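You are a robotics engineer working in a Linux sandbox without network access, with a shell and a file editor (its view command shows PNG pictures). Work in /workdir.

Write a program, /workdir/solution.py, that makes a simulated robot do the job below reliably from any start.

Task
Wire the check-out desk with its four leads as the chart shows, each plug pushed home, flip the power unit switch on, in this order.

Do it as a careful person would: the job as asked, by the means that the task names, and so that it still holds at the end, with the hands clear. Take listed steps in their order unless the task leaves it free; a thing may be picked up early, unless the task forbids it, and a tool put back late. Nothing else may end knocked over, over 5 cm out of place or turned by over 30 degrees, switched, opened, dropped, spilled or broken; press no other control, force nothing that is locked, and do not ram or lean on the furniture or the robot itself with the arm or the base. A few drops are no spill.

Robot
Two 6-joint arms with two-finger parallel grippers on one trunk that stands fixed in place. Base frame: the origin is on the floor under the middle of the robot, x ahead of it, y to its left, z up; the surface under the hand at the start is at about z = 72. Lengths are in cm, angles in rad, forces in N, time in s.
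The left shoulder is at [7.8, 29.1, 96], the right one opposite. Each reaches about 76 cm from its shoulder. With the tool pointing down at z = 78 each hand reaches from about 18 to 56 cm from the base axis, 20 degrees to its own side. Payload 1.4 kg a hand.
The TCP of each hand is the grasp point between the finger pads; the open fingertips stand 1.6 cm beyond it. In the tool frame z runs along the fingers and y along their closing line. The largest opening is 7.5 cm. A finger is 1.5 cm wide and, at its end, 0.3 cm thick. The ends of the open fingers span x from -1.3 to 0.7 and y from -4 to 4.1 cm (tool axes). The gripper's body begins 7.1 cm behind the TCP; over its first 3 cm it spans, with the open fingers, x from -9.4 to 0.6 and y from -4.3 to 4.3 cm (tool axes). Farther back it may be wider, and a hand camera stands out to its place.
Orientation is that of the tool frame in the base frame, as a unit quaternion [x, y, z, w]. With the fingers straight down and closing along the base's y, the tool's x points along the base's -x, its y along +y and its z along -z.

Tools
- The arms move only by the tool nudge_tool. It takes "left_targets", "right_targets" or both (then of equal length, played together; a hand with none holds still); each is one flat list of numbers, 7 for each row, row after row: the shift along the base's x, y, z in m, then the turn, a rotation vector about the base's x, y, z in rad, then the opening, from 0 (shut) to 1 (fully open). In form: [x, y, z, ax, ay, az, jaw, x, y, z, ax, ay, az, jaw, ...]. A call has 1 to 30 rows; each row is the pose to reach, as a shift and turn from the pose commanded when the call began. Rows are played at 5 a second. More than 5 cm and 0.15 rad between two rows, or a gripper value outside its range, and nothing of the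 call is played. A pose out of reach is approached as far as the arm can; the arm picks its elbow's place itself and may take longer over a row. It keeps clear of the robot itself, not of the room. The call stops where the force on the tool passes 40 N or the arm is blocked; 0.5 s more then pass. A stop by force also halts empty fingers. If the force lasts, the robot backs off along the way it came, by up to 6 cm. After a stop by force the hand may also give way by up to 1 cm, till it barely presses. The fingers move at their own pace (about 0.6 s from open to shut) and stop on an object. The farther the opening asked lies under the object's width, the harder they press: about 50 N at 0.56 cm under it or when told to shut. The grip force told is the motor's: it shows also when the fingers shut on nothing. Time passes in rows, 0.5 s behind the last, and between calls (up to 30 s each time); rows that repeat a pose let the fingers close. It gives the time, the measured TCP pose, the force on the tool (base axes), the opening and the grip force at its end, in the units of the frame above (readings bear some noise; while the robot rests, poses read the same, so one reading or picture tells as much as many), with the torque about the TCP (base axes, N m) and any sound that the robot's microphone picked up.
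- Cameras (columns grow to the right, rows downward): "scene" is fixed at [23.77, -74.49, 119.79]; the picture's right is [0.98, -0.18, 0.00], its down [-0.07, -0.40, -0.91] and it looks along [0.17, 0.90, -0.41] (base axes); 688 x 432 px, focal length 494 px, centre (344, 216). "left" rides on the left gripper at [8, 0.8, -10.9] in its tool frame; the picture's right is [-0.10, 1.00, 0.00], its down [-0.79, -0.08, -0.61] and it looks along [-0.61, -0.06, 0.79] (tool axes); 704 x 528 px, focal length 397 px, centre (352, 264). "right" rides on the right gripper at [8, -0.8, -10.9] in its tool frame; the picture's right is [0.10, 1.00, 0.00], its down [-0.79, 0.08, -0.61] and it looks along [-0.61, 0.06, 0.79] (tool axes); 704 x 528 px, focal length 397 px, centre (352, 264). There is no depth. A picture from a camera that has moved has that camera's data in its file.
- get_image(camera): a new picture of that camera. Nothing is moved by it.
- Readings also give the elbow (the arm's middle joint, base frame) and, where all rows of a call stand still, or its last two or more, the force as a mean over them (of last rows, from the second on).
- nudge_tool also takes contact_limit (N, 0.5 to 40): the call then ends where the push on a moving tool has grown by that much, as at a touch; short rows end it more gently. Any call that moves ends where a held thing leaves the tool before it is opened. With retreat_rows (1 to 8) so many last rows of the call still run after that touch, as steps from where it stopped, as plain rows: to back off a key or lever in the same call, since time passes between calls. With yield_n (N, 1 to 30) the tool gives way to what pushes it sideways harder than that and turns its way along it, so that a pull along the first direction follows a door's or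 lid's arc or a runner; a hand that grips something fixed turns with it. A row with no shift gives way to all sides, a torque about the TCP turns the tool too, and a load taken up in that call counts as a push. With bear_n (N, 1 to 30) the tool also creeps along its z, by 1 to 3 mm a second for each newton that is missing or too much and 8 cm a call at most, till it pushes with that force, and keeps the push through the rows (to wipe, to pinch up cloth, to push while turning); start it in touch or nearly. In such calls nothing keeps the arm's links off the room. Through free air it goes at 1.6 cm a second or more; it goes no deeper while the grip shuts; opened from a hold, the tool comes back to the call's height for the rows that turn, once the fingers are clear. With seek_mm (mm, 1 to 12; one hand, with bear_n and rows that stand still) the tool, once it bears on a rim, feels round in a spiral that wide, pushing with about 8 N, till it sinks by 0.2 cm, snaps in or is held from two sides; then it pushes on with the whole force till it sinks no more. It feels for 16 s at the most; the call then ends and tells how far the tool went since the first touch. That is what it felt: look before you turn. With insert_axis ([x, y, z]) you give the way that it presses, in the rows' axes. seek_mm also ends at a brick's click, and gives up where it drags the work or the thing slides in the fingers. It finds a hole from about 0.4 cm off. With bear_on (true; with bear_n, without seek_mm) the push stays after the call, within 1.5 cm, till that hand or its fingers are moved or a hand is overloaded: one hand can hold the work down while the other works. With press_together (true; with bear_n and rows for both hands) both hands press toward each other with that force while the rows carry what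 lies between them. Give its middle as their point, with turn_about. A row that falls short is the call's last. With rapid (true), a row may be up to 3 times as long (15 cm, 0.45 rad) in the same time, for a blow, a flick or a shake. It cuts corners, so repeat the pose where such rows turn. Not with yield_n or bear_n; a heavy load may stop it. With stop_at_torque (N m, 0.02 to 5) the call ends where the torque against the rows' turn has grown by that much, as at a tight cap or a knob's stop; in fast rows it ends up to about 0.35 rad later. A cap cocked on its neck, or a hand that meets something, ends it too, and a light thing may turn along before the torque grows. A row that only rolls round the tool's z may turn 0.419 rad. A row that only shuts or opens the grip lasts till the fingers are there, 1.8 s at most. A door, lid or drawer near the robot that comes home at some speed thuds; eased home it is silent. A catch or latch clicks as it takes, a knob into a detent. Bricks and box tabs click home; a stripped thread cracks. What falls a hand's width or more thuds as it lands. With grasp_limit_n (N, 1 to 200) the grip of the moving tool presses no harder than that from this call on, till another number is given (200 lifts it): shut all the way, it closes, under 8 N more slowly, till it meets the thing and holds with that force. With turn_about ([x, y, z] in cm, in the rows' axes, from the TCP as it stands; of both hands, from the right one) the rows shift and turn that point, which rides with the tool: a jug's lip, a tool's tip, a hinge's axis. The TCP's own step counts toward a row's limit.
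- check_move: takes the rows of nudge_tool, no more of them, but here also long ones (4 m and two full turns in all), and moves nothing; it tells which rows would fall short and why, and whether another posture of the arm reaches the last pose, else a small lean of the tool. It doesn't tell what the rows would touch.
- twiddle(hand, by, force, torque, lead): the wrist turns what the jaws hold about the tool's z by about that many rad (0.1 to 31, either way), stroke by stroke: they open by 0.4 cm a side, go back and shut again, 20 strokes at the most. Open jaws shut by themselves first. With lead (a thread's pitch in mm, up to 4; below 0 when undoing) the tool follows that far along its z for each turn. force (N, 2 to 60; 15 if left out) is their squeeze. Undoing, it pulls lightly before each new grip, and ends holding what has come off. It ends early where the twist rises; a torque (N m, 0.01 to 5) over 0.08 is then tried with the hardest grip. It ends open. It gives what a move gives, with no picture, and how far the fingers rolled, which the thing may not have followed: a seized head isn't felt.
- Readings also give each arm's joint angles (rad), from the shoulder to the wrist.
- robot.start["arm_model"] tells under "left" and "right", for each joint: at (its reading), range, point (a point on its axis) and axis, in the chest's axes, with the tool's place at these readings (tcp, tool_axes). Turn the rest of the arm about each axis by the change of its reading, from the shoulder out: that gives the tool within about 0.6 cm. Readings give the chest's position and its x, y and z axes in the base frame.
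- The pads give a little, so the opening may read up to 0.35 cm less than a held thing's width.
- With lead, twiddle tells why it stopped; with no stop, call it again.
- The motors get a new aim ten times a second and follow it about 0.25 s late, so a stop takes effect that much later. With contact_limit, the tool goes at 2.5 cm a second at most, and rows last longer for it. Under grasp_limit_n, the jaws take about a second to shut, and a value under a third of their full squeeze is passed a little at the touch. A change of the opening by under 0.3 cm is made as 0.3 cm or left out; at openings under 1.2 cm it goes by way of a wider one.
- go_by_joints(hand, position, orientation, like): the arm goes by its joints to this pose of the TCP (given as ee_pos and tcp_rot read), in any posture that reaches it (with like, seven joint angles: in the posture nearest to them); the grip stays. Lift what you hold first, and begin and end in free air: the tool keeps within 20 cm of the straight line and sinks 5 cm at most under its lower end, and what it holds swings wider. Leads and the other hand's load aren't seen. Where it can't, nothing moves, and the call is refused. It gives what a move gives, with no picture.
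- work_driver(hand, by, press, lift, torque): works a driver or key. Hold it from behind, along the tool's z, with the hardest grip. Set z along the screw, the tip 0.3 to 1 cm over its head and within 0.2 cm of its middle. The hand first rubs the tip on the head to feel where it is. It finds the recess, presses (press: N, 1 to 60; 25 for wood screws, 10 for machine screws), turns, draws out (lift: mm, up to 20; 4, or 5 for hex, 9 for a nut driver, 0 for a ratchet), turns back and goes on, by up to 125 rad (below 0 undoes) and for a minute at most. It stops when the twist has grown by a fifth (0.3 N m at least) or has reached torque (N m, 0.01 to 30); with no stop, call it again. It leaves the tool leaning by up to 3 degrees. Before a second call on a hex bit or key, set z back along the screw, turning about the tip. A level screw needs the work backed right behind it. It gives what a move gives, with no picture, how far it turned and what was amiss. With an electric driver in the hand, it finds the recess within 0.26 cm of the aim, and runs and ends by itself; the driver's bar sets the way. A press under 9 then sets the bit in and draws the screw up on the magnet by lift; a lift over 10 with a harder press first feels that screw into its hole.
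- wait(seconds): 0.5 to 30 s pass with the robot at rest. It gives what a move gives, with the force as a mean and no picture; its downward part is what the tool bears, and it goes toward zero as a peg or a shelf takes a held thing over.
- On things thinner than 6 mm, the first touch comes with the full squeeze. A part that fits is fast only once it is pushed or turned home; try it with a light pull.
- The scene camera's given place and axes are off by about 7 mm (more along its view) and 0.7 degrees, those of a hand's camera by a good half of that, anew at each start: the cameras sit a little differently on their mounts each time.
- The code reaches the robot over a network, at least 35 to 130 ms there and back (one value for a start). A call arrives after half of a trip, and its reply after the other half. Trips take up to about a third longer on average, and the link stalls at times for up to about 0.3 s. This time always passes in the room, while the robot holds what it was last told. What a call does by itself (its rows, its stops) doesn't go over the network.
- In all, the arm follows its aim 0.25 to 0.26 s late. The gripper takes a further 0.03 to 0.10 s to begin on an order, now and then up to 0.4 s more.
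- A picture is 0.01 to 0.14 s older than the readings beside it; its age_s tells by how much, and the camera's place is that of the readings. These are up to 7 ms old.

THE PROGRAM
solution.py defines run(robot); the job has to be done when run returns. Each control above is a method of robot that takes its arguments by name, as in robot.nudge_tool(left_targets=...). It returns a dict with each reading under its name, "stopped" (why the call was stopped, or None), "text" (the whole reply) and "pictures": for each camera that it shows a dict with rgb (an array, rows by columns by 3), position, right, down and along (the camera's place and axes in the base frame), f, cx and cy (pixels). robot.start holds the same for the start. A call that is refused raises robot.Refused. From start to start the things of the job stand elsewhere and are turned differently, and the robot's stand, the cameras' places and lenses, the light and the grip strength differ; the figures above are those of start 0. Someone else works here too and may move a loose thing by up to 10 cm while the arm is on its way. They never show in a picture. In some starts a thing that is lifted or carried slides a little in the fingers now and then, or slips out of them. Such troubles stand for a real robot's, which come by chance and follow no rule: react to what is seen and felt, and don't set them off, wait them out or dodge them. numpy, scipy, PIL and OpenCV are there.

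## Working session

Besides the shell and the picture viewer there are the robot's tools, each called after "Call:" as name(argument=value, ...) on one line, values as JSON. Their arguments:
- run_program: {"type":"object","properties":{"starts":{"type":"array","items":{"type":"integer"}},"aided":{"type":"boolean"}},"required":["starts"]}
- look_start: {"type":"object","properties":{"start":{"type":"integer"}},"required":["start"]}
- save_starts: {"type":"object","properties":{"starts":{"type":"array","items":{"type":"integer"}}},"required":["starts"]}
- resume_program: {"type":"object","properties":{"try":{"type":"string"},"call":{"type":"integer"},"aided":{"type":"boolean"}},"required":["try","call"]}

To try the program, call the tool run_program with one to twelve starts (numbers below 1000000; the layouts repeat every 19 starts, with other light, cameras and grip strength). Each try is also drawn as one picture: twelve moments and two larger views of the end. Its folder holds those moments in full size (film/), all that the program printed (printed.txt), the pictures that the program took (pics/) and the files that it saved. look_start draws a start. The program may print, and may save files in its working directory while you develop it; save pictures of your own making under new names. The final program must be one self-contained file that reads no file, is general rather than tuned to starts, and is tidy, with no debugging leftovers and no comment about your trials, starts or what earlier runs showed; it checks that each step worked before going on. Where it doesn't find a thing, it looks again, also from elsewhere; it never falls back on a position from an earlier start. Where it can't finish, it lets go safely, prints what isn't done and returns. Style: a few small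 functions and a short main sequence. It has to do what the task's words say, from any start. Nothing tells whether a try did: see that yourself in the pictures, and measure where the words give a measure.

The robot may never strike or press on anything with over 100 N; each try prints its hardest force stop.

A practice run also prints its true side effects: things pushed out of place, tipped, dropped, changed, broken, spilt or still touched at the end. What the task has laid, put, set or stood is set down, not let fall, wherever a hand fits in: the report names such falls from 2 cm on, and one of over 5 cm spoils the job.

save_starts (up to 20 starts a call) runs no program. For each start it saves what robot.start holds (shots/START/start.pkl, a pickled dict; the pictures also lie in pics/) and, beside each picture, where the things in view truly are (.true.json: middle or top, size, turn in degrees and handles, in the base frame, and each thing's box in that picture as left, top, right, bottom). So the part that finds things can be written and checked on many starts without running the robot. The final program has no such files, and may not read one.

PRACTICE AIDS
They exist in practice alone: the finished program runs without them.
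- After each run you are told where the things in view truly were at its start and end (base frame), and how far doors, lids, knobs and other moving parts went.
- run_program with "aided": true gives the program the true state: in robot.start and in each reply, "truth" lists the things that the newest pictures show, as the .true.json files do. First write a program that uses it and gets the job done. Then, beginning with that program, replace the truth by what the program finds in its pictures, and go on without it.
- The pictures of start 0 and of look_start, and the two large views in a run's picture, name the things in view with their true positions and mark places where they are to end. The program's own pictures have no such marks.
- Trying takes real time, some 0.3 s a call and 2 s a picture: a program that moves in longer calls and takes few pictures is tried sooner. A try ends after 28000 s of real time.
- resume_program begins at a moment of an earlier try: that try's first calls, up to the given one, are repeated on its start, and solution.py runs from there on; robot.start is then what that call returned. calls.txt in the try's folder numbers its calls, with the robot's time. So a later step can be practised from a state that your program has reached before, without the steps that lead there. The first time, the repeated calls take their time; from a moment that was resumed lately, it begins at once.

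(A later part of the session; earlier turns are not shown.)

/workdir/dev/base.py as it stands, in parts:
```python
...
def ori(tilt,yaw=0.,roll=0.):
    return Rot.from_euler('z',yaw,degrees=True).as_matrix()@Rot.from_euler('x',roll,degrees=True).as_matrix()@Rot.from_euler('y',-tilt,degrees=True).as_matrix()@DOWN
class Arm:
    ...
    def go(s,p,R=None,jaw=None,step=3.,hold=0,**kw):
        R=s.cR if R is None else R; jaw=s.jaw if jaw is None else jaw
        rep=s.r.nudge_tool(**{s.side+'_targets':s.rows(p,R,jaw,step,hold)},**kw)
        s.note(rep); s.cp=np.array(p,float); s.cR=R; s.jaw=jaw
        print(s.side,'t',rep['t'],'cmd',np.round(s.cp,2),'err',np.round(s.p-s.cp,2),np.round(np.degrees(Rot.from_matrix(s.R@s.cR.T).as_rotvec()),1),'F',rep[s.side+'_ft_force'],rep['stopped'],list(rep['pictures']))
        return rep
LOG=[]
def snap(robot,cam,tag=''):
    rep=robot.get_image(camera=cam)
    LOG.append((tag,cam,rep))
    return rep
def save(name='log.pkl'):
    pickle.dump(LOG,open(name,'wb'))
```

View /workdir/view/a.png

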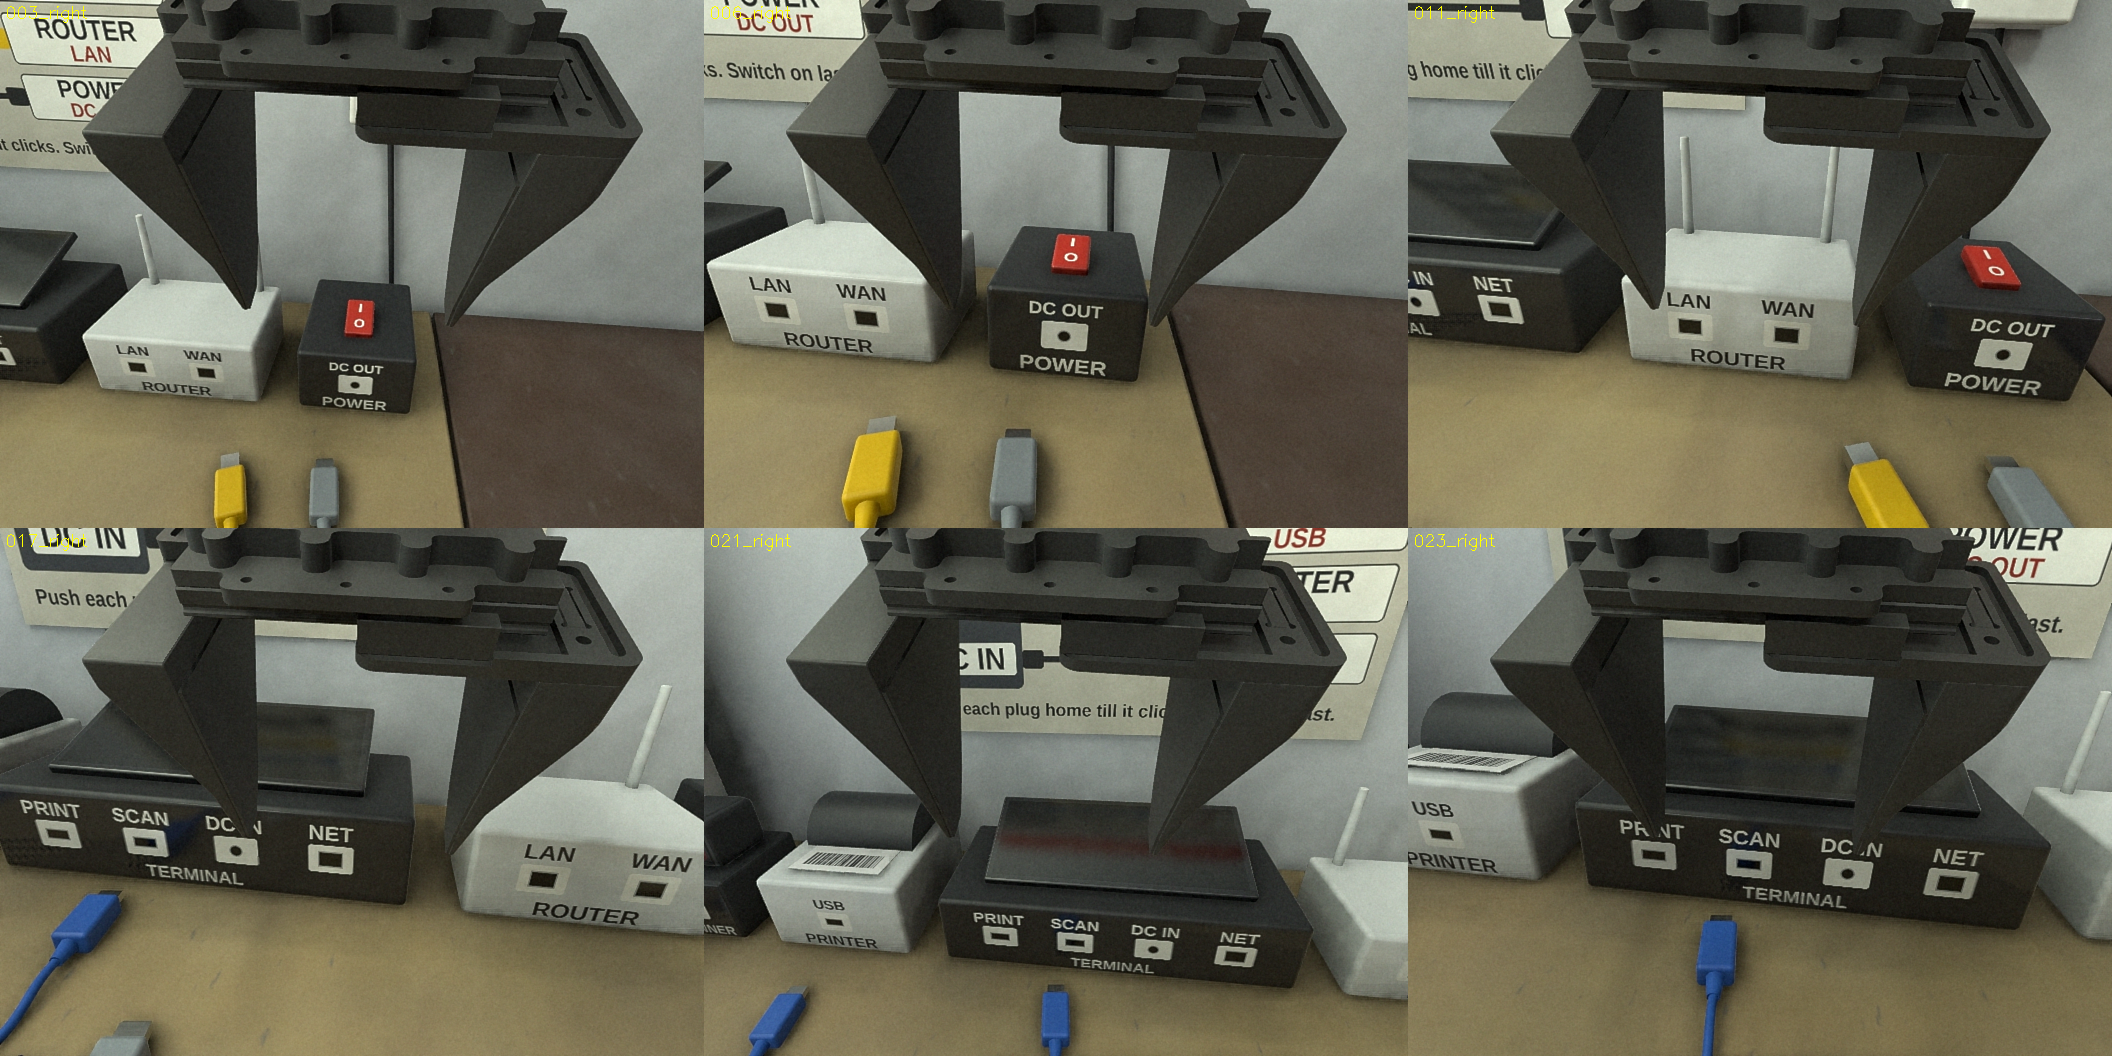

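View /workdir/view/b.png

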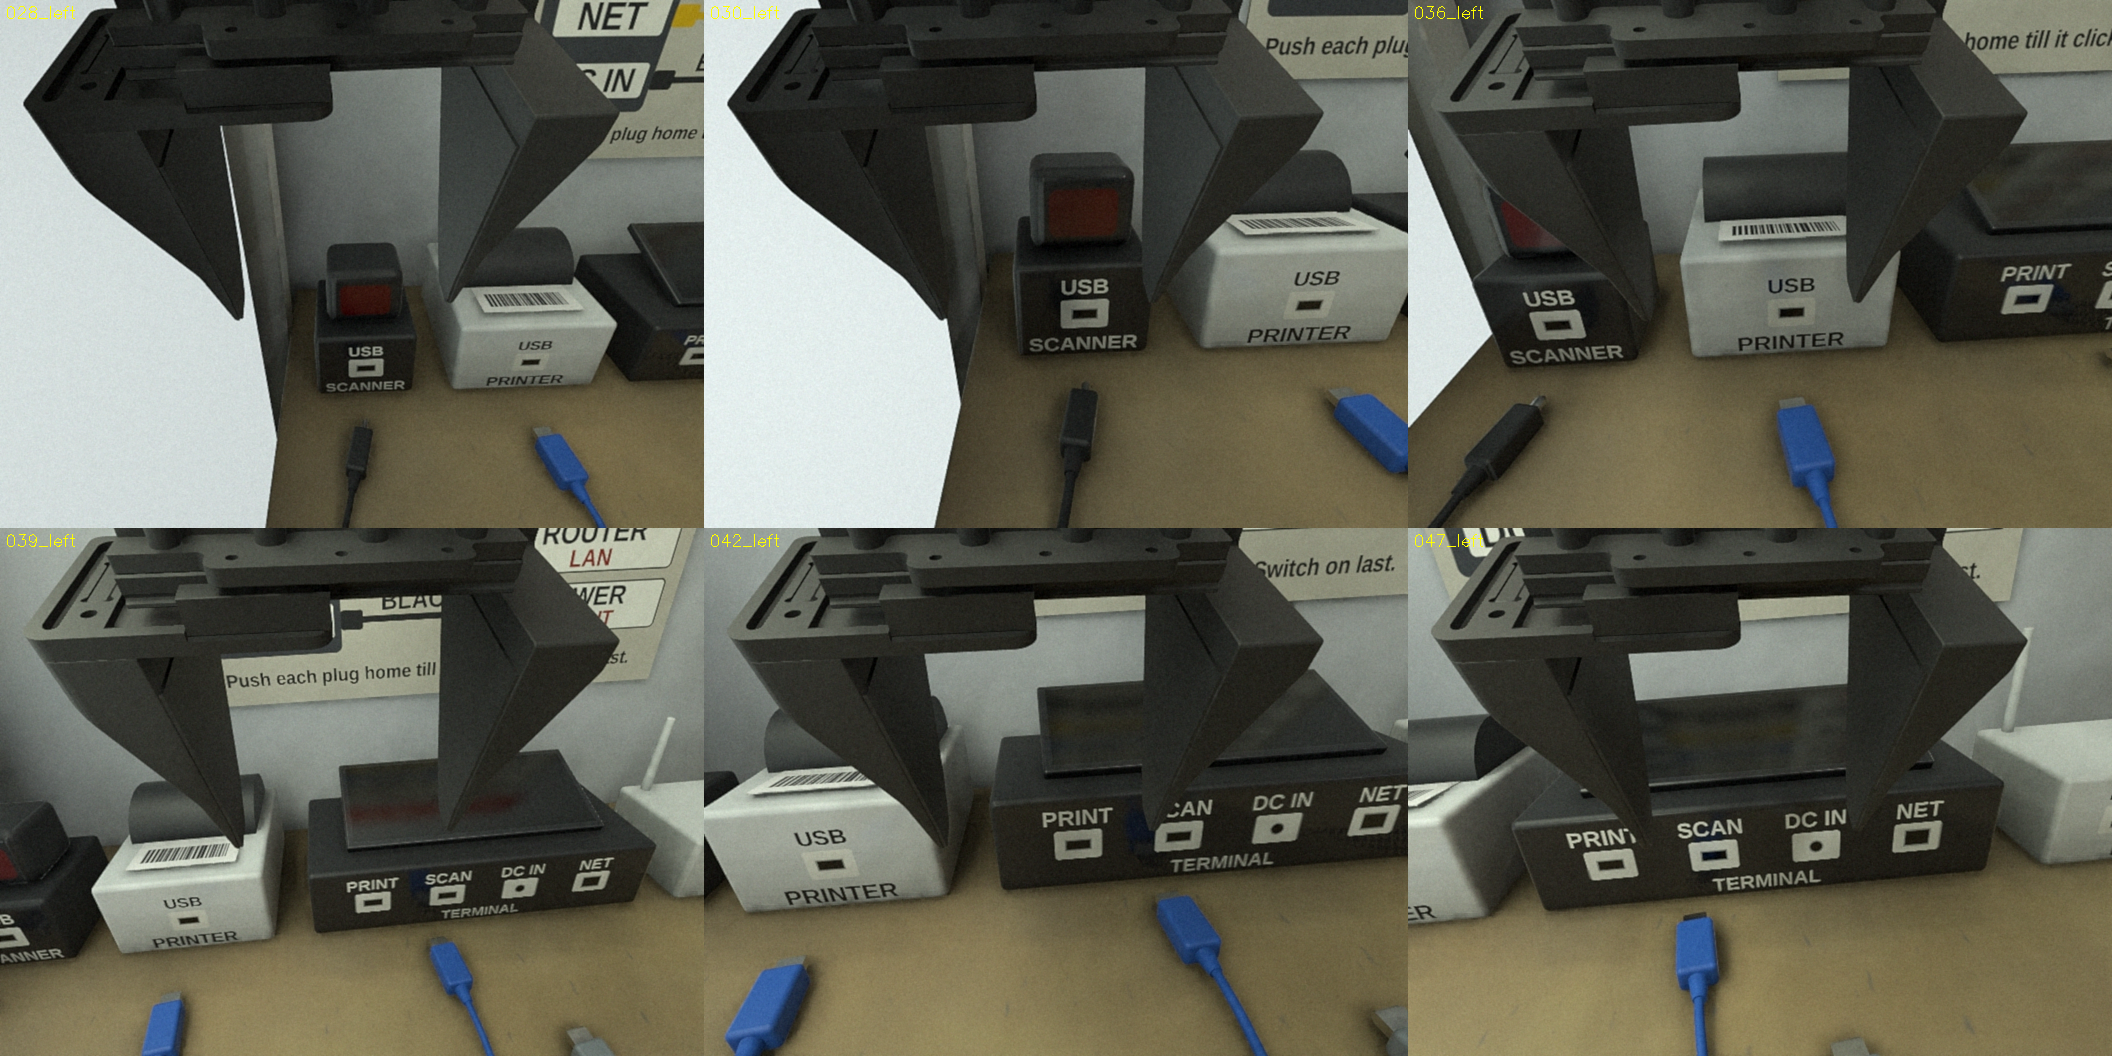

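```bash
cd /workdir; python3 - <<'E'
import cv2,numpy as np
P='runs/003_start0/pics/'
def c(f,x,y,w,h,s):
    im=cv2.imread(P+f)[::-1,::-1]
    return cv2.resize(im[y:y+h,x:x+w],None,fx=s,fy=s,interpolation=cv2.INTER_CUBIC)
a=c('023_right.png',200,280,400,130,4)
b=np.hstack([c('006_right.png',120,400,240,128,4),c('030_left.png',300,372,160,128,4)])
d=np.hstack([c('011_right.png',230,280,200,100,4),c('036_left.png',290,265,200,100,4)])
cv2.imwrite('view/a.png',np.vstack([a,b,d]))
E
```

```text
(no output)
```

View /workdir/view/a.png

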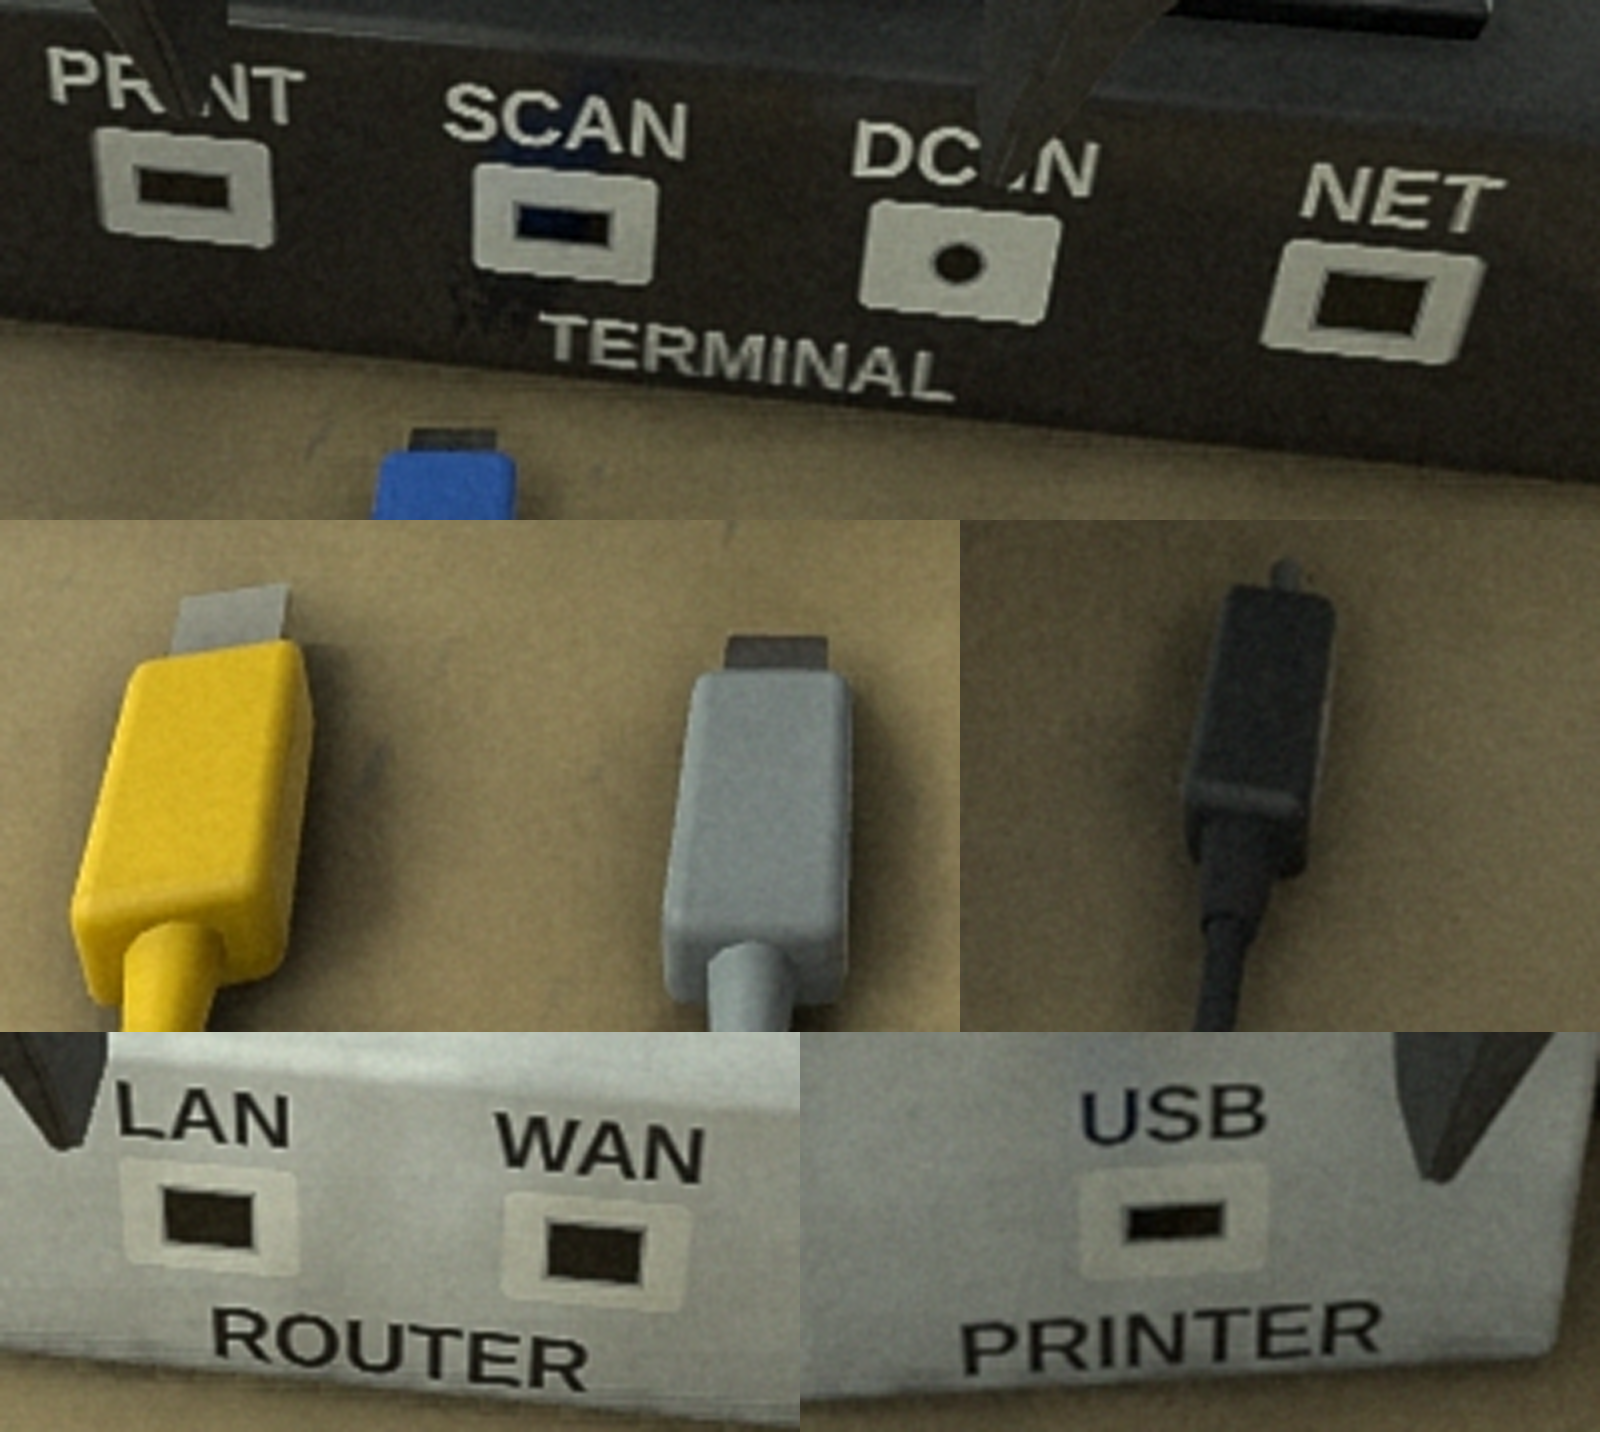

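```bash
cd /workdir; cat dev/base.py > solution.py; cat >> solution.py <<'E'
def run(robot):
    sw=[t for t in robot.start['truth'] if 'switch' in t['name']][0]['centre']
    off=np.array([sw[0]-53.5,sw[1]+27.5,0])
    rng=np.random.default_rng(int(abs(robot.start['left_ee_pos'][0])*100))
    R=Arm(robot,'right'); L=Arm(robot,'left')
    LOG.append(('start',None,robot.start))
    def shot(a,tag):
        rep=snap(robot,a.side,tag); rep['arm']=a.rep; rep['cmd']=(a.cp,a.cR); rep['off']=off
    L.go([32,33,97],ori(0))
    for a,ys,park in ((R,[-27,-20,-12,-5,2,7],[32,-28,97]),(L,[7,13,19,26,32,39,43],[32,33,97])):
        for y in ys:
            for k,(x,z,t) in enumerate([(39,87,10),(44,80.5,25),(45,79,35)]):
                if k==2 and y in(-20,-5,26,39): continue
                a.go(off+[x+rng.uniform(-1,1),y+rng.uniform(-1,1)*(y<40),z],ori(t+rng.uniform(-4,4),rng.uniform(-15,15)*(y<40)),jaw=[1,.25,0][k])
                shot(a,'v')
        a.go(off+[42,ys[3],82],ori(25),jaw=.3)
        # small steps
        data=[]
        p0=a.cp.copy()
        for ax in range(3):
            for s in [1]*5+[-1]*10+[1]*5:
                d=np.zeros(3); d[ax]=s*.25
                a.go(a.cp+d); data.append((a.cp,a.cR,a.rep))
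        LOG.append(('steps',a.side,data))
        a.go(park,ori(0),jaw=1)
    save()
E
```

```text
(no output)
```

Call:
run_program(starts=[0,1,8], aided=true)

```text
start 0: the program ran to its end; ended at 161 s after 195 calls; force stops 0; side effects: none; picture: runs/004_start0/film.png
truly, at the start (base frame, cm): grey lead middle [27.1, -11.0, 72.2]; grey plug middle [37.8, 7.6, 72.6], turned -83.0 degrees; grey plug middle [42.1, -26.1, 72.6], turned -83.0 degrees; blue lead middle [35.5, 21.9, 72.3]; blue plug middle [42.9, 32.1, 72.6], turned -83.0 degrees; blue plug middle [45.1, 13.7, 72.6], turned -83.0 degrees; yellow lead middle [30.4, -14.8, 72.3]; yellow plug middle [35.5, -3.3, 72.7], turned -70.0 degrees; yellow plug middle [41.7, -20.3, 72.7], turned -70.0 degrees; black lead middle [27.4, 31.6, 72.2]; black plug middle [44.1, 45.3, 72.6], turned -104.0 degrees; black plug middle [36.0, 11.8, 72.6], turned -104.0 degrees; power unit switch middle [53.5, -27.5, 78.3], turned to -14.0 degrees (shut -14.0, open 14.0)
truly, at the end (base frame, cm): grey lead middle [27.1, -11.0, 72.2]; grey plug middle [37.8, 7.6, 72.6], turned -83.0 degrees; grey plug middle [42.1, -26.1, 72.6], turned -83.0 degrees; blue lead middle [35.5, 21.9, 72.3]; blue plug middle [42.9, 32.1, 72.6], turned -83.0 degrees; blue plug middle [45.1, 13.7, 72.6], turned -83.0 degrees; yellow lead middle [30.4, -14.8, 72.3]; yellow plug middle [35.5, -3.3, 72.7], turned -70.0 degrees; yellow plug middle [41.7, -20.3, 72.7], turned -70.0 degrees; black lead middle [27.4, 31.6, 72.2]; black plug middle [44.1, 45.3, 72.6], turned -104.0 degrees; black plug middle [36.0, 11.8, 72.6], turned -104.0 degrees; power unit switch middle [53.5, -27.5, 78.3], turned to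 -14.0 degrees (shut -14.0, open 14.0); return carton middle [21.7, -51.5, 73.8], turned -90.0 degrees
truly, parts that move: power unit switch turns from -14 (shut) to 14 (open) degrees: -14 at the start, -14 to -14 on the way, -14 at the end
5] [-0.1 -0.4 -0. ] F [-3.0, 0.7, 0.1] None []
left t 140.9 cmd [42.  25.5 82. ] err [-0.2  -0.24  0.17] [-0.1 -0.4  0.1] F [-3.8, -0.7, 0.1] None []
left t 141.7 cmd [42.   25.75 82.  ] err [-0.13 -0.28  0.17] [-0.  -0.4  0.2] F [-4.1, -0.8, 0.4] None []
left t 142.5 cmd [42. 26. 82.] err [-0.11 -0.25  0.17] [ 0.1 -0.4  0.1] F [-2.2, -1.3, 0.9] None []
left t 143.3 cmd [42.   26.   82.25] err [-0.12 -0.22 -0.06] [ 0.2 -0.3  0.2] F [-1.8, -0.2, -0.2] None []
left t 144.1 cmd [42.  26.  82.5] err [-0.3  -0.2  -0.33] [0.2 0.  0.2] F [-0.9, -1.8, -1.7] None []
left t 144.9 cmd [42.   26.   82.75] err [-0.48 -0.16 -0.61] [0.3 0.6 0.2] F [-2.1, 0.6, -2.4] None []
left t 145.7 cmd [42. 26. 83.] err [-0.54 -0.15 -0.77] [0.3 0.9 0.2] F [-0.6, -1.4, -3.5] None []
left t 146.5 cmd [42.   26.   83.25] err [-0.71 -0.12 -1.02] [0.3 1.3 0.2] F [-0.9, -0.7, -3.8] None []
left t 147.3 cmd [42. 26. 83.] err [-0.71 -0.12 -0.79] [0.3 1.3 0.2] F [-1.1, -1.4, -2.6] None []
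left t 148.1 cmd [42.   26.   82.75] err [-0.7  -0.12 -0.55] [0.3 1.3 0.2] F [-2.1, -0.5, -1.3] None []
left t 148.9 cmd [42.  26.  82.5] err [-0.68 -0.1  -0.31] [0.3 1.2 0.2] F [-1.5, -1.3, 0.4] None []
left t 149.7 cmd [42.   26.   82.25] err [-0.49 -0.13 -0.03] [0.3 0.8 0.2] F [-0.7, -0.9, 0.7] None []
left t 150.4 cmd [42. 26. 82.] err [-0.27 -0.16  0.24] [0.3 0.2 0.2] F [-1.2, -1.9, 1.0] None []
left t 151.3 cmd [42.   26.   81.75] err [-0.04 -0.17  0.53] [ 0.2 -0.3  0.2] F [-2.2, -1.1, 1.6] None []
left t 152.1 cmd [42.  26.  81.5] err [ 0.07 -0.18  0.67] [ 0.2 -0.5  0.2] F [-1.1, -0.3, 2.1] None []
left t 153.0 cmd [42.   26.   81.25] err [ 0.22 -0.18  0.82] [ 0.1 -0.8  0.1] F [0.6, -0.6, 3.5] None []
left t 153.8 cmd [42. 26. 81.] err [ 0.34 -0.21  0.87] [ 0.1 -1.   0.1] F [0.2, -1.0, 3.0] None []
left t 154.6 cmd [42.   26.   80.75] err [ 0.31 -0.21  0.85] [ 0.1 -0.9  0.1] F [1.9, -0.6, 3.8] None []
left t 155.4 cmd [42. 26. 81.] err [ 0.33 -0.21  0.61] [ 0.1 -0.9  0.1] F [-0.7, -0.5, 2.4] None []
left t 156.2 cmd [42.   26.   81.25] err [ 0.33 -0.2   0.38] [ 0.1 -0.9  0.1] F [0.0, -0.4, 0.6] None []
left t 157.0 cmd [42.  26.  81.5] err [ 0.33 -0.2   0.15] [ 0.1 -0.9  0.2] F [-0.7, -0.8, 0.2] None []
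left t 157.8 cmd [42.   26.   81.75] err [ 0.15 -0.19 -0.14] [ 0.2 -0.5  0.2] F [0.3, -0.8, -1.5] None []
left t 158.6 cmd [42. 26. 82.] err [-0.12 -0.14 -0.44] [0.3 0.2 0.2] F [0.0, -1.0, -1.6] None []
left t 160.6 cmd [32. 33. 97.] err [ 0.5  -0.12 -0.85] [ 0.3 -0.3  0.3] F [0.4, -1.1, -2.6] None []

start 1: the program ran to its end; ended at 153 s after 195 calls; force stops 0; side effects: none; picture: runs/004_start1/film.png
truly, at the start (base frame, cm): grey lead middle [21.4, -10.6, 72.2]; grey plug middle [32.9, 7.4, 72.6], turned -85.0 degrees; grey plug middle [35.8, -26.5, 72.6], turned -85.0 degrees; blue lead middle [30.0, 36.0, 72.3]; blue plug middle [38.6, 45.1, 72.6], turned -91.0 degrees; blue plug middle [38.4, 26.6, 72.6], turned -91.0 degrees; yellow lead middle [25.6, -13.2, 72.3]; yellow plug middle [31.3, -2.1, 72.7], turned -73.0 degrees; yellow plug middle [36.7, -19.2, 72.7], turned -73.0 degrees; black lead middle [17.6, 28.0, 72.2]; black plug middle [27.6, 47.1, 72.6], turned -81.0 degrees; black plug middle [33.2, 13.1, 72.6], turned -81.0 degrees; power unit switch middle [48.5, -22.5, 78.3], turned to -14.0 degrees (shut -14.0, open 14.0)
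truly, at the end (base frame, cm): grey lead middle [21.4, -10.6, 72.2]; grey plug middle [32.9, 7.4, 72.6], turned -85.0 degrees; grey plug middle [35.8, -26.5, 72.6], turned -85.0 degrees; blue lead middle [30.0, 36.0, 72.3]; blue plug middle [38.6, 45.1, 72.6], turned -91.0 degrees; blue plug middle [38.4, 26.6, 72.6], turned -91.0 degrees; yellow lead middle [25.6, -13.2, 72.3]; yellow plug middle [31.3, -2.1, 72.7], turned -73.0 degrees; yellow plug middle [36.7, -19.2, 72.7], turned -73.0 degrees; black plug middle [33.2, 13.1, 72.6], turned -81.0 degrees; power unit switch middle [48.5, -22.5, 78.3], turned to -14.0 degrees (shut -14.0, open 14.0); return carton middle [16.7, -46.5, 73.8], turned -90.0 degrees
truly, parts that move: power unit switch turns from -14 (shut) to 14 (open) degrees: -14 at the start, -14 to -14 on the way, -14 at the end
6 -0.26  0.04] [-0.4  0.  -0.3] F [-2.3, -0.6, 1.8] None []
left t 134.2 cmd [37.  30.5 82. ] err [-0.26 -0.28  0.02] [-0.3  0.  -0.1] F [-2.7, -0.7, 0.4] None []
left t 135.0 cmd [37.   30.75 82.  ] err [-0.24 -0.16  0.03] [-0.3  0.   0.3] F [-3.1, -1.3, 0.6] None []
left t 135.7 cmd [37. 31. 82.] err [-0.24 -0.14  0.04] [-0.1  0.   0.3] F [-3.9, -0.8, 1.1] None []
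left t 136.5 cmd [37.   31.   82.25] err [-0.24 -0.06 -0.19] [0.  0.  0.4] F [-2.8, -2.1, -0.5] None []
left t 137.3 cmd [37.  31.  82.5] err [-0.4  -0.04 -0.45] [0.  0.3 0.4] F [-1.5, -1.6, -0.9] None []
left t 138.1 cmd [37.   31.   82.75] err [-0.58 -0.05 -0.69] [0.  0.9 0.4] F [-1.0, -0.1, -3.0] None []
left t 138.8 cmd [37. 31. 83.] err [-0.6  -0.07 -0.81] [0.  1.2 0.4] F [-0.6, -0.6, -4.5] None []
left t 139.6 cmd [37.   31.   83.25] err [-0.67 -0.07 -0.87] [0.  1.2 0.4] F [0.2, -0.1, -3.8] None []
left t 140.4 cmd [37. 31. 83.] err [-0.69 -0.09 -0.64] [0.  1.2 0.4] F [-0.3, -0.7, -2.4] None []
left t 141.2 cmd [37.   31.   82.75] err [-0.68 -0.09 -0.41] [0.  1.2 0.4] F [-0.8, -1.3, -0.7] None []
left t 141.9 cmd [37.  31.  82.5] err [-0.58 -0.08 -0.16] [-0.1  1.1  0.3] F [-1.2, -0.6, 0.0] None []
left t 142.7 cmd [37.   31.   82.25] err [-0.31 -0.06  0.15] [0.  0.4 0.4] F [-1.9, -1.0, 1.6] None []
left t 143.5 cmd [37. 31. 82.] err [-0.06 -0.05  0.43] [ 0.1 -0.2  0.2] F [-1.9, -0.2, 2.1] None []
left t 144.3 cmd [37.   31.   81.75] err [ 0.09 -0.03  0.5 ] [-0.  -0.3  0.2] F [-0.8, -1.1, 2.8] None []
left t 145.0 cmd [37.  31.  81.5] err [ 0.28 -0.03  0.6 ] [ 0.  -0.7  0.4] F [0.8, -0.8, 3.1] None []
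left t 145.8 cmd [37.   31.   81.25] err [0.31 0.   0.55] [ 0.  -0.7  0.4] F [-0.6, -0.1, 3.4] None []
left t 146.6 cmd [37. 31. 81.] err [0.31 0.   0.63] [ 0.  -0.7  0.4] F [0.7, -1.2, 3.6] None []
left t 147.3 cmd [37.   31.   80.75] err [0.31 0.01 0.68] [ 0.  -0.7  0.4] F [0.6, -1.0, 3.7] None []
left t 148.1 cmd [37. 31. 81.] err [0.32 0.01 0.44] [ 0.  -0.7  0.4] F [0.9, -1.1, 1.5] None []
left t 148.9 cmd [37.   31.   81.25] err [ 0.31 -0.01  0.2 ] [ 0.  -0.7  0.4] F [0.3, -0.5, 0.4] None []
left t 149.7 cmd [37.  31.  81.5] err [ 0.28  0.02 -0.04] [ 0.  -0.7  0.4] F [0.3, -0.6, 0.4] None []
left t 150.4 cmd [37.   31.   81.75] err [-0.03 -0.02 -0.36] [0.  0.2 0.4] F [0.5, -1.3, -1.8] None []
left t 151.2 cmd [37. 31. 82.] err [-0.25 -0.06 -0.64] [0.  0.8 0.4] F [1.0, -0.7, -2.9] None []
left t 153.0 cmd [32. 33. 97.] err [ 0.67 -0.13 -0.1 ] [-0.3 -2.7  0.5] F [-5.2, -1.4, -2.0] None []

start 8: the program ran to its end; ended at 168 s after 195 calls; force stops 0; side effects: none; picture: runs/004_start8/film.png
truly, at the start (base frame, cm): grey lead middle [27.0, -14.6, 72.2]; grey plug middle [39.0, 3.2, 72.6], turned -87.0 degrees; grey plug middle [41.0, -30.8, 72.6], turned -87.0 degrees; blue lead middle [29.6, 25.9, 72.3]; blue plug middle [36.9, 36.1, 72.6], turned -83.0 degrees; blue plug middle [39.2, 17.7, 72.6], turned -83.0 degrees; yellow lead middle [32.4, -14.9, 72.3]; yellow plug middle [38.2, -3.8, 72.7], turned -74.0 degrees; yellow plug middle [43.4, -21.1, 72.7], turned -73.0 degrees; black lead middle [28.3, 25.2, 72.2]; black plug middle [40.4, 43.1, 72.6], turned -87.0 degrees; black plug middle [42.3, 8.7, 72.6], turned -87.0 degrees; power unit switch middle [53.5, -27.5, 78.3], turned to -14.0 degrees (shut -14.0, open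 14.0)
truly, at the end (base frame, cm): grey lead middle [27.0, -14.6, 72.2]; grey plug middle [39.0, 3.2, 72.6], turned -87.0 degrees; grey plug middle [41.0, -30.8, 72.6], turned -87.0 degrees; blue lead middle [29.6, 25.9, 72.3]; blue plug middle [36.9, 36.1, 72.6], turned -83.0 degrees; blue plug middle [39.2, 17.7, 72.6], turned -83.0 degrees; yellow lead middle [32.4, -14.9, 72.3]; yellow plug middle [38.2, -3.8, 72.7], turned -74.0 degrees; yellow plug middle [43.4, -21.1, 72.7], turned -73.0 degrees; black lead middle [28.3, 25.2, 72.2]; black plug middle [40.4, 43.1, 72.6], turned -87.0 degrees; black plug middle [42.3, 8.7, 72.6], turned -87.0 degrees; power unit switch middle [53.5, -27.5, 78.3], turned to -14.0 degrees (shut -14.0, open 14.0); return carton middle [21.7, -51.5, 73.8], turned -90.0 degrees
truly, parts that move: power unit switch turns from -14 (shut) to 14 (open) degrees: -14 at the start, -14 to -14 on the way, -14 at the end
-0.2 -0.2 -0.2] F [-3.2, -0.1, 0.9] None []
left t 147.5 cmd [42.  25.5 82. ] err [-0.26 -0.24  0.1 ] [-0.2 -0.2  0.1] F [-3.3, -0.1, 0.5] None []
left t 148.3 cmd [42.   25.75 82.  ] err [-0.21 -0.17  0.12] [-0.2 -0.2  0.3] F [-5.5, -0.2, 0.7] None []
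left t 149.2 cmd [42. 26. 82.] err [-0.18 -0.15  0.14] [ 0.  -0.2  0.4] F [-3.6, 0.1, -0.2] None []
left t 150.0 cmd [42.   26.   82.25] err [-0.17 -0.15 -0.09] [ 0.  -0.2  0.4] F [-2.9, -0.6, -0.1] None []
left t 150.9 cmd [42.  26.  82.5] err [-0.33 -0.12 -0.38] [0.  0.2 0.4] F [-2.1, -0.3, -1.3] None []
left t 151.7 cmd [42.   26.   82.75] err [-0.43 -0.14 -0.57] [0.  0.5 0.4] F [-2.2, -0.4, -1.1] None []
left t 152.6 cmd [42. 26. 83.] err [-0.58 -0.13 -0.79] [0.1 1.  0.2] F [-1.1, -0.4, -2.0] None []
left t 153.4 cmd [42.   26.   83.25] err [-0.51 -0.11 -0.92] [0.2 1.1 0.3] F [-0.8, 0.5, -2.5] None []
left t 154.2 cmd [42. 26. 83.] err [-0.53 -0.1  -0.68] [0.2 1.1 0.3] F [-0.2, -0.5, -1.5] None []
left t 155.1 cmd [42.   26.   82.75] err [-0.52 -0.09 -0.44] [0.2 1.1 0.3] F [-0.4, -0.7, -2.0] None []
left t 155.9 cmd [42.  26.  82.5] err [-0.52 -0.09 -0.2 ] [0.2 1.1 0.3] F [-0.7, 0.1, -0.2] None []
left t 156.7 cmd [42.   26.   82.25] err [-0.33 -0.12  0.08] [0.  0.6 0.4] F [-0.8, -1.2, 0.9] None []
left t 157.6 cmd [42. 26. 82.] err [-0.07 -0.14  0.35] [0.  0.  0.4] F [-1.1, 0.1, 1.1] None []
left t 158.4 cmd [42.   26.   81.75] err [ 0.1  -0.17  0.59] [ 0.  -0.4  0.4] F [-1.4, -0.4, 2.5] None []
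left t 159.3 cmd [42.  26.  81.5] err [ 0.21 -0.18  0.69] [-0.1 -0.5  0.3] F [0.2, -0.6, 2.4] None []
left t 160.1 cmd [42.   26.   81.25] err [ 0.38 -0.22  0.88] [-0.1 -0.9  0.3] F [-0.3, -1.2, 2.8] None []
left t 160.9 cmd [42. 26. 81.] err [ 0.32 -0.18  0.81] [-0.1 -0.8  0.3] F [-0.6, -0.9, 2.1] None []
left t 161.8 cmd [42.   26.   80.75] err [ 0.39 -0.23  0.76] [-0.1 -0.8  0.3] F [0.5, 0.0, 2.3] None []
left t 162.6 cmd [42. 26. 81.] err [ 0.42 -0.23  0.53] [-0.1 -0.9  0.3] F [0.0, -0.5, 2.4] None []
left t 163.5 cmd [42.   26.   81.25] err [ 0.42 -0.23  0.29] [-0.1 -0.9  0.3] F [0.8, -0.9, 0.2] None []
left t 164.3 cmd [42.  26.  81.5] err [ 0.37 -0.22  0.05] [-0.1 -0.7  0.3] F [-0.9, -0.2, -1.1] None []
left t 165.2 cmd [42.   26.   81.75] err [ 0.11 -0.16 -0.22] [ 0.  -0.2  0.4] F [-0.3, -0.4, -1.5] None []
left t 166.0 cmd [42. 26. 82.] err [-0.03 -0.11 -0.49] [-0.   0.2  0.2] F [0.0, -0.4, -2.0] None []
left t 168.1 cmd [32. 33. 97.] err [ 0.67 -0.1  -0.75] [ 0.5 -0.5  0.8] F [0.7, -0.4, -1.5] None []
```

```bash
cd /workdir; cat > dev/kin.py <<'E'
import numpy as np
from scipy.spatial.transform import Rotation as Rot
J6=[0,1,3,4,5,6]
class Chain:
    def __init__(s,start,side):
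        m=start['arm_model'][side]; c=np.array(start['chest position'])
        s.at=np.array(m['at'])[J6]; s.pt=np.array(m['point'])[J6]+c; s.ax=np.array(m['axis'])[J6]; s.ax/=np.linalg.norm(s.ax,axis=1)[:,None]
        s.tcp=np.array(m['tcp'])+c; s.R0=Rot.from_matrix(np.array(m['tool_axes']).T).as_matrix(); s.rng=np.array(m['range'])[J6]
    def fk(s,q):
        R=np.eye(3); t=np.zeros(3); ax=[]; pt=[]
        for a,p,d in zip(s.ax,s.pt,q-s.at):
            ax.append(R@a); pt.append(R@p+t)
            Q=Rot.from_rotvec(a*d).as_matrix(); t=t+R@(p-Q@p); R=R@Q
        p=R@s.tcp+t; ax=np.array(ax)
        return p,R@s.R0,np.vstack([np.cross(ax,p-np.array(pt)).T,ax.T])
    def ik(s,p,R,q):
        q=np.array(q,float)
        for _ in range(20):
            p1,R1,J=s.fk(q); e=np.r_[p-p1,Rot.from_matrix(R@R1.T).as_rotvec()]
            q+=np.linalg.solve(J,e)
            if np.abs(e).max()<1e-5:break
        return q
E
python3 - <<'E'
import sys,pickle; sys.path.insert(0,'dev')
from kin import *
np.set_printoptions(precision=2,suppress=True,linewidth=200)
for st in (0,1,8):
    L=pickle.load(open(f'runs/004_start{st}/log.pkl','rb')); start=L[0][2]
    for tag,side,d in L:
        if tag!='steps': continue
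        C=Chain(start,side); E=[]; D=[]; fe=[]
        for cp,cR,rep in d:
            qm=np.array(rep[side+'_joint angles'])[J6]; p=np.array(rep[side+'_ee_pos']); R=Rot.from_quat(rep[side+'_tcp_rot']).as_matrix()
            q=C.ik(p,R,qm); qc=C.ik(cp,cR,qm); E.append(np.degrees(qc-q)); D.append(np.degrees(q)); fe.append(C.fk(qm)[0]-p)
        E=np.array(E); D=np.array(D)
        print(st,side,'min',E.min(0),'max',E.max(0),'fk err',np.mean(fe,0),np.std(fe,0))
        if st==0 and side=='right':
            for e,dd in list(zip(E[1:],np.diff(D,axis=0)))[::1][:58]: print(' '.join('%5.2f'%x for x in e),'|',' '.join('%5.2f'%x for x in dd))
    # large moves
    for side in('left','right'):
        C=Chain(start,side); E=[]
        for tag,sd,rep in L:
            if tag=='v' and sd==side:
                r=rep['arm']; qm=np.array(r[side+'_joint angles'])[J6]
                E.append(np.degrees(C.ik(*rep['cmd'],qm)-C.ik(np.array(r[side+'_ee_pos']),Rot.from_quat(r[side+'_tcp_rot']).as_matrix(),qm)))
        E=np.array(E); print(' big',side,np.percentile(E,10,axis=0),np.percentile(E,90,axis=0))
E
```

```text
0 right min [-0.48 -1.76 -1.16 -1.1  -0.41 -0.62] max [0.58 1.16 1.22 0.74 0.49 0.96] fk err [ 0.  0. -0.] [0.02 0.03 0.03]
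-0.39 -0.55 -0.45  0.54 -0.34  0.55 | -0.07  0.01  0.01  0.08 -0.10 -0.04
-0.37 -0.17 -1.03  0.62 -0.31  0.32 | -0.23  0.00 -0.05  0.12 -0.10  0.03
-0.42  0.15 -1.16  0.67 -0.41  0.08 | -0.15  0.06 -0.50  0.16  0.03  0.04
-0.43  0.48 -1.06  0.62 -0.28 -0.02 | -0.19  0.05 -0.73  0.26 -0.20 -0.09
-0.20  0.19 -0.34  0.38 -0.19  0.10 | -0.03 -0.10 -0.08  0.03 -0.02  0.07
-0.03 -0.17  0.29  0.15 -0.13  0.26 |  0.04 -0.02  0.00  0.02  0.01  0.04
 0.03 -0.55  0.93 -0.07 -0.09  0.44 |  0.14  0.00 -0.01  0.02  0.03  0.02
 0.11 -0.88  0.74 -0.17 -0.13  0.68 |  0.13 -0.04  0.81 -0.10  0.11 -0.04
 0.23 -1.18  0.62 -0.31 -0.08  0.84 |  0.09 -0.08  0.73 -0.05  0.02  0.05
 0.46 -1.59  0.68 -0.52  0.11  0.83 | -0.02  0.04  0.55  0.03 -0.11  0.20
 0.43 -1.76  1.22 -0.90  0.10  0.80 |  0.25 -0.20  0.07  0.19  0.08  0.24
 0.53 -1.71  0.90 -0.78  0.13  0.88 |  0.11 -0.41  0.92 -0.30  0.05  0.13
 0.52 -1.67  1.11 -1.08  0.28  0.83 |  0.23 -0.41  0.37  0.12 -0.08  0.26
 0.54 -1.68  0.95 -0.83  0.39  0.85 |  0.20 -0.35  0.75 -0.41 -0.03  0.20
 0.32 -1.33  0.42 -0.70  0.31  0.63 |  0.00  0.02 -0.05  0.04  0.00  0.00
 0.15 -0.90 -0.30 -0.37  0.17  0.37 | -0.04 -0.06  0.13 -0.16  0.07  0.05
 0.02 -0.58 -0.87 -0.18  0.10  0.14 | -0.09  0.04 -0.03 -0.01 -0.01  0.03
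-0.07 -0.25 -0.71 -0.11  0.05  0.01 | -0.12  0.04 -0.76  0.11 -0.03 -0.08
-0.22  0.12 -0.70  0.22  0.02 -0.15 | -0.06 -0.00 -0.62 -0.14 -0.04 -0.04
-0.05  0.37 -0.74  0.33  0.03  0.06 |  0.10  0.06 -0.47  0.17  0.09  0.06
 0.12  0.71 -0.84  0.53  0.23  0.25 |  0.10 -0.03 -0.42  0.09 -0.11  0.08
 0.27  0.99 -0.86  0.58  0.27  0.55 |  0.13  0.03 -0.50  0.24  0.06 -0.03
 0.43  1.11 -0.71  0.47  0.25  0.74 |  0.10  0.19 -0.67  0.39  0.11  0.07
 0.58  1.06 -0.81  0.62  0.49  0.96 |  0.12  0.36 -0.44  0.15 -0.15  0.04
 0.32  0.67 -0.11  0.06  0.35  0.58 | -0.00  0.08 -0.16  0.26  0.05  0.13
 0.14  0.42  0.32 -0.16  0.29  0.40 | -0.09 -0.06  0.10 -0.06 -0.03 -0.09
-0.01  0.15  0.78 -0.40  0.22  0.14 | -0.12 -0.04  0.07 -0.04 -0.02 -0.00
-0.21 -0.15  0.84 -0.55  0.07 -0.20 | -0.07 -0.01  0.46 -0.13  0.05  0.08
-0.48 -0.40  0.86 -0.87 -0.07 -0.41 | -0.00 -0.05  0.49  0.05  0.05 -0.06
-0.41 -0.82  0.95 -1.05 -0.17 -0.62 | -0.35  0.12  0.41 -0.10  0.01 -0.05
-0.35 -1.01  0.98 -0.85 -0.14 -0.45 | -0.34 -0.11  0.48 -0.47 -0.13 -0.44
-0.42 -1.29  0.99 -0.85 -0.27 -0.52 | -0.22 -0.01  0.48 -0.27  0.04 -0.20
-0.32 -1.63  0.96 -1.10 -0.37 -0.49 | -0.38  0.05  0.52 -0.02 -0.00 -0.31
-0.45 -1.72  0.92 -0.82 -0.37 -0.48 | -0.16 -0.20  0.53 -0.54 -0.10 -0.28
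-0.12 -1.34  0.48 -0.67 -0.25 -0.16 | -0.05 -0.08 -0.05  0.11 -0.02 -0.05
 0.08 -1.07  0.07 -0.49 -0.18  0.03 |  0.08  0.02 -0.09  0.09  0.03  0.08
 0.19 -0.70 -0.61  0.02 -0.09  0.27 |  0.17 -0.08  0.19 -0.24  0.01  0.04
 0.42 -0.43 -1.02  0.24  0.01  0.61 |  0.05  0.03 -0.08  0.05 -0.00 -0.07
 0.52 -0.20 -0.88  0.41  0.15  0.87 |  0.18  0.07 -0.65  0.11 -0.04  0.00
 0.45 -0.42 -0.90  0.63  0.12  0.81 |  0.07 -0.04 -0.20  0.25  0.02  0.07
 0.43 -0.66 -0.90  0.70  0.12  0.88 |  0.02 -0.02 -0.22  0.41  0.00 -0.07
 0.44 -0.86 -0.85  0.74  0.17  0.75 | -0.01 -0.05 -0.28  0.44 -0.05  0.13
 0.43 -1.16 -0.77  0.50  0.09  0.81 |  0.01  0.05 -0.31  0.72  0.07 -0.06
 0.45 -1.40 -0.69  0.53  0.17  0.80 | -0.02 -0.01 -0.32  0.44 -0.08  0.01
 0.41 -1.17 -0.42 -0.05  0.05  0.65 |  0.04  0.01 -0.03  0.11  0.13  0.15
 0.40 -0.93 -0.17 -0.54  0.05  0.64 |  0.01  0.01 -0.02  0.01  0.00  0.01
 0.37 -0.69  0.07 -1.04  0.04  0.61 |  0.03  0.01 -0.02  0.01  0.01  0.03
 0.41 -0.34  0.11 -0.75  0.16  0.72 | -0.04 -0.10  0.18 -0.76 -0.12 -0.11
 0.36 -0.19  0.48 -1.00  0.09  0.72 |  0.05  0.11 -0.15 -0.23  0.06 -0.00
 0.33  0.10  0.56 -0.98  0.06  0.63 |  0.03 -0.02  0.12 -0.50  0.03  0.09
 0.34  0.37  0.80 -0.99  0.14  0.69 | -0.00 -0.01 -0.03 -0.46 -0.08 -0.06
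 0.33  0.60  1.03 -1.00  0.12  0.75 |  0.00  0.05 -0.03 -0.46  0.02 -0.06
 0.29  0.91  0.66 -0.86  0.04  0.72 |  0.05 -0.04  0.56 -0.60  0.08  0.02
 0.31  1.16  0.74 -0.89  0.09  0.66 | -0.02  0.03  0.11 -0.44 -0.05  0.06
 0.30  0.84  0.65 -0.48  0.09  0.65 |  0.01  0.04 -0.10  0.06  0.00  0.01
 0.30  0.57  0.46 -0.01  0.09  0.65 |  0.00  0.00  0.00  0.00  0.00  0.00
 0.32  0.36  0.16  0.57  0.21  0.78 | -0.02 -0.07  0.10 -0.11 -0.12 -0.12
 0.30  0.12 -0.08  0.55  0.13  0.71 |  0.01 -0.03  0.04  0.50  0.08  0.06
0 left min [-0.61 -1.5  -1.25 -0.92 -0.58 -0.68] max [0.48 1.19 0.82 0.97 0.41 0.6 ] fk err [0.01 0.01 0.01] [0.03 0.03 0.03]
 big left [-0.4  -1.13 -1.08 -3.27 -1.03 -1.41] [0.3  1.16 0.87 3.02 1.05 1.18]
 big right [-0.27 -1.77 -1.12 -3.15 -0.9  -1.69] [0.42 1.21 0.83 3.3  1.1  1.61]
1 right min [-0.57 -1.77 -1.14 -1.25 -0.9  -0.97] max [ 0.33  1.11  1.09  0.92 -0.09  0.55] fk err [ 0.    0.   -0.03] [0.03 0.03 0.03]
1 left min [-0.36 -1.29 -1.34 -0.99 -0.31 -0.63] max [0.44 1.04 0.85 0.96 0.77 0.8 ] fk err [-0.01 -0.01 -0.03] [0.03 0.02 0.02]
 big left [-0.28 -0.76 -1.14 -3.23 -1.02 -1.54] [0.44 1.09 0.63 3.04 1.24 1.03]
 big right [-0.28 -1.52 -1.64 -3.13 -1.14 -1.83] [0.32 1.66 0.66 3.34 1.61 1.57]
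8 right min [-0.44 -1.86 -1.04 -0.96 -0.67 -0.73] max [0.37 1.3  1.01 0.73 0.26 0.47] fk err [-0.01 -0.01  0.01] [0.03 0.03 0.03]
8 left min [-0.41 -1.45 -1.15 -0.99 -0.38 -0.7 ] max [0.44 1.04 1.03 0.84 0.7  0.73] fk err [-0.01 -0.    0.  ] [0.03 0.02 0.03]
 big left [-0.36 -1.07 -1.18 -3.4  -1.29 -1.64] [0.33 1.15 0.85 2.65 0.99 1.13]
 big right [-0.12 -1.5  -0.97 -3.07 -0.88 -1.23] [0.46 1.44 0.88 2.9  1.61 1.31]
```

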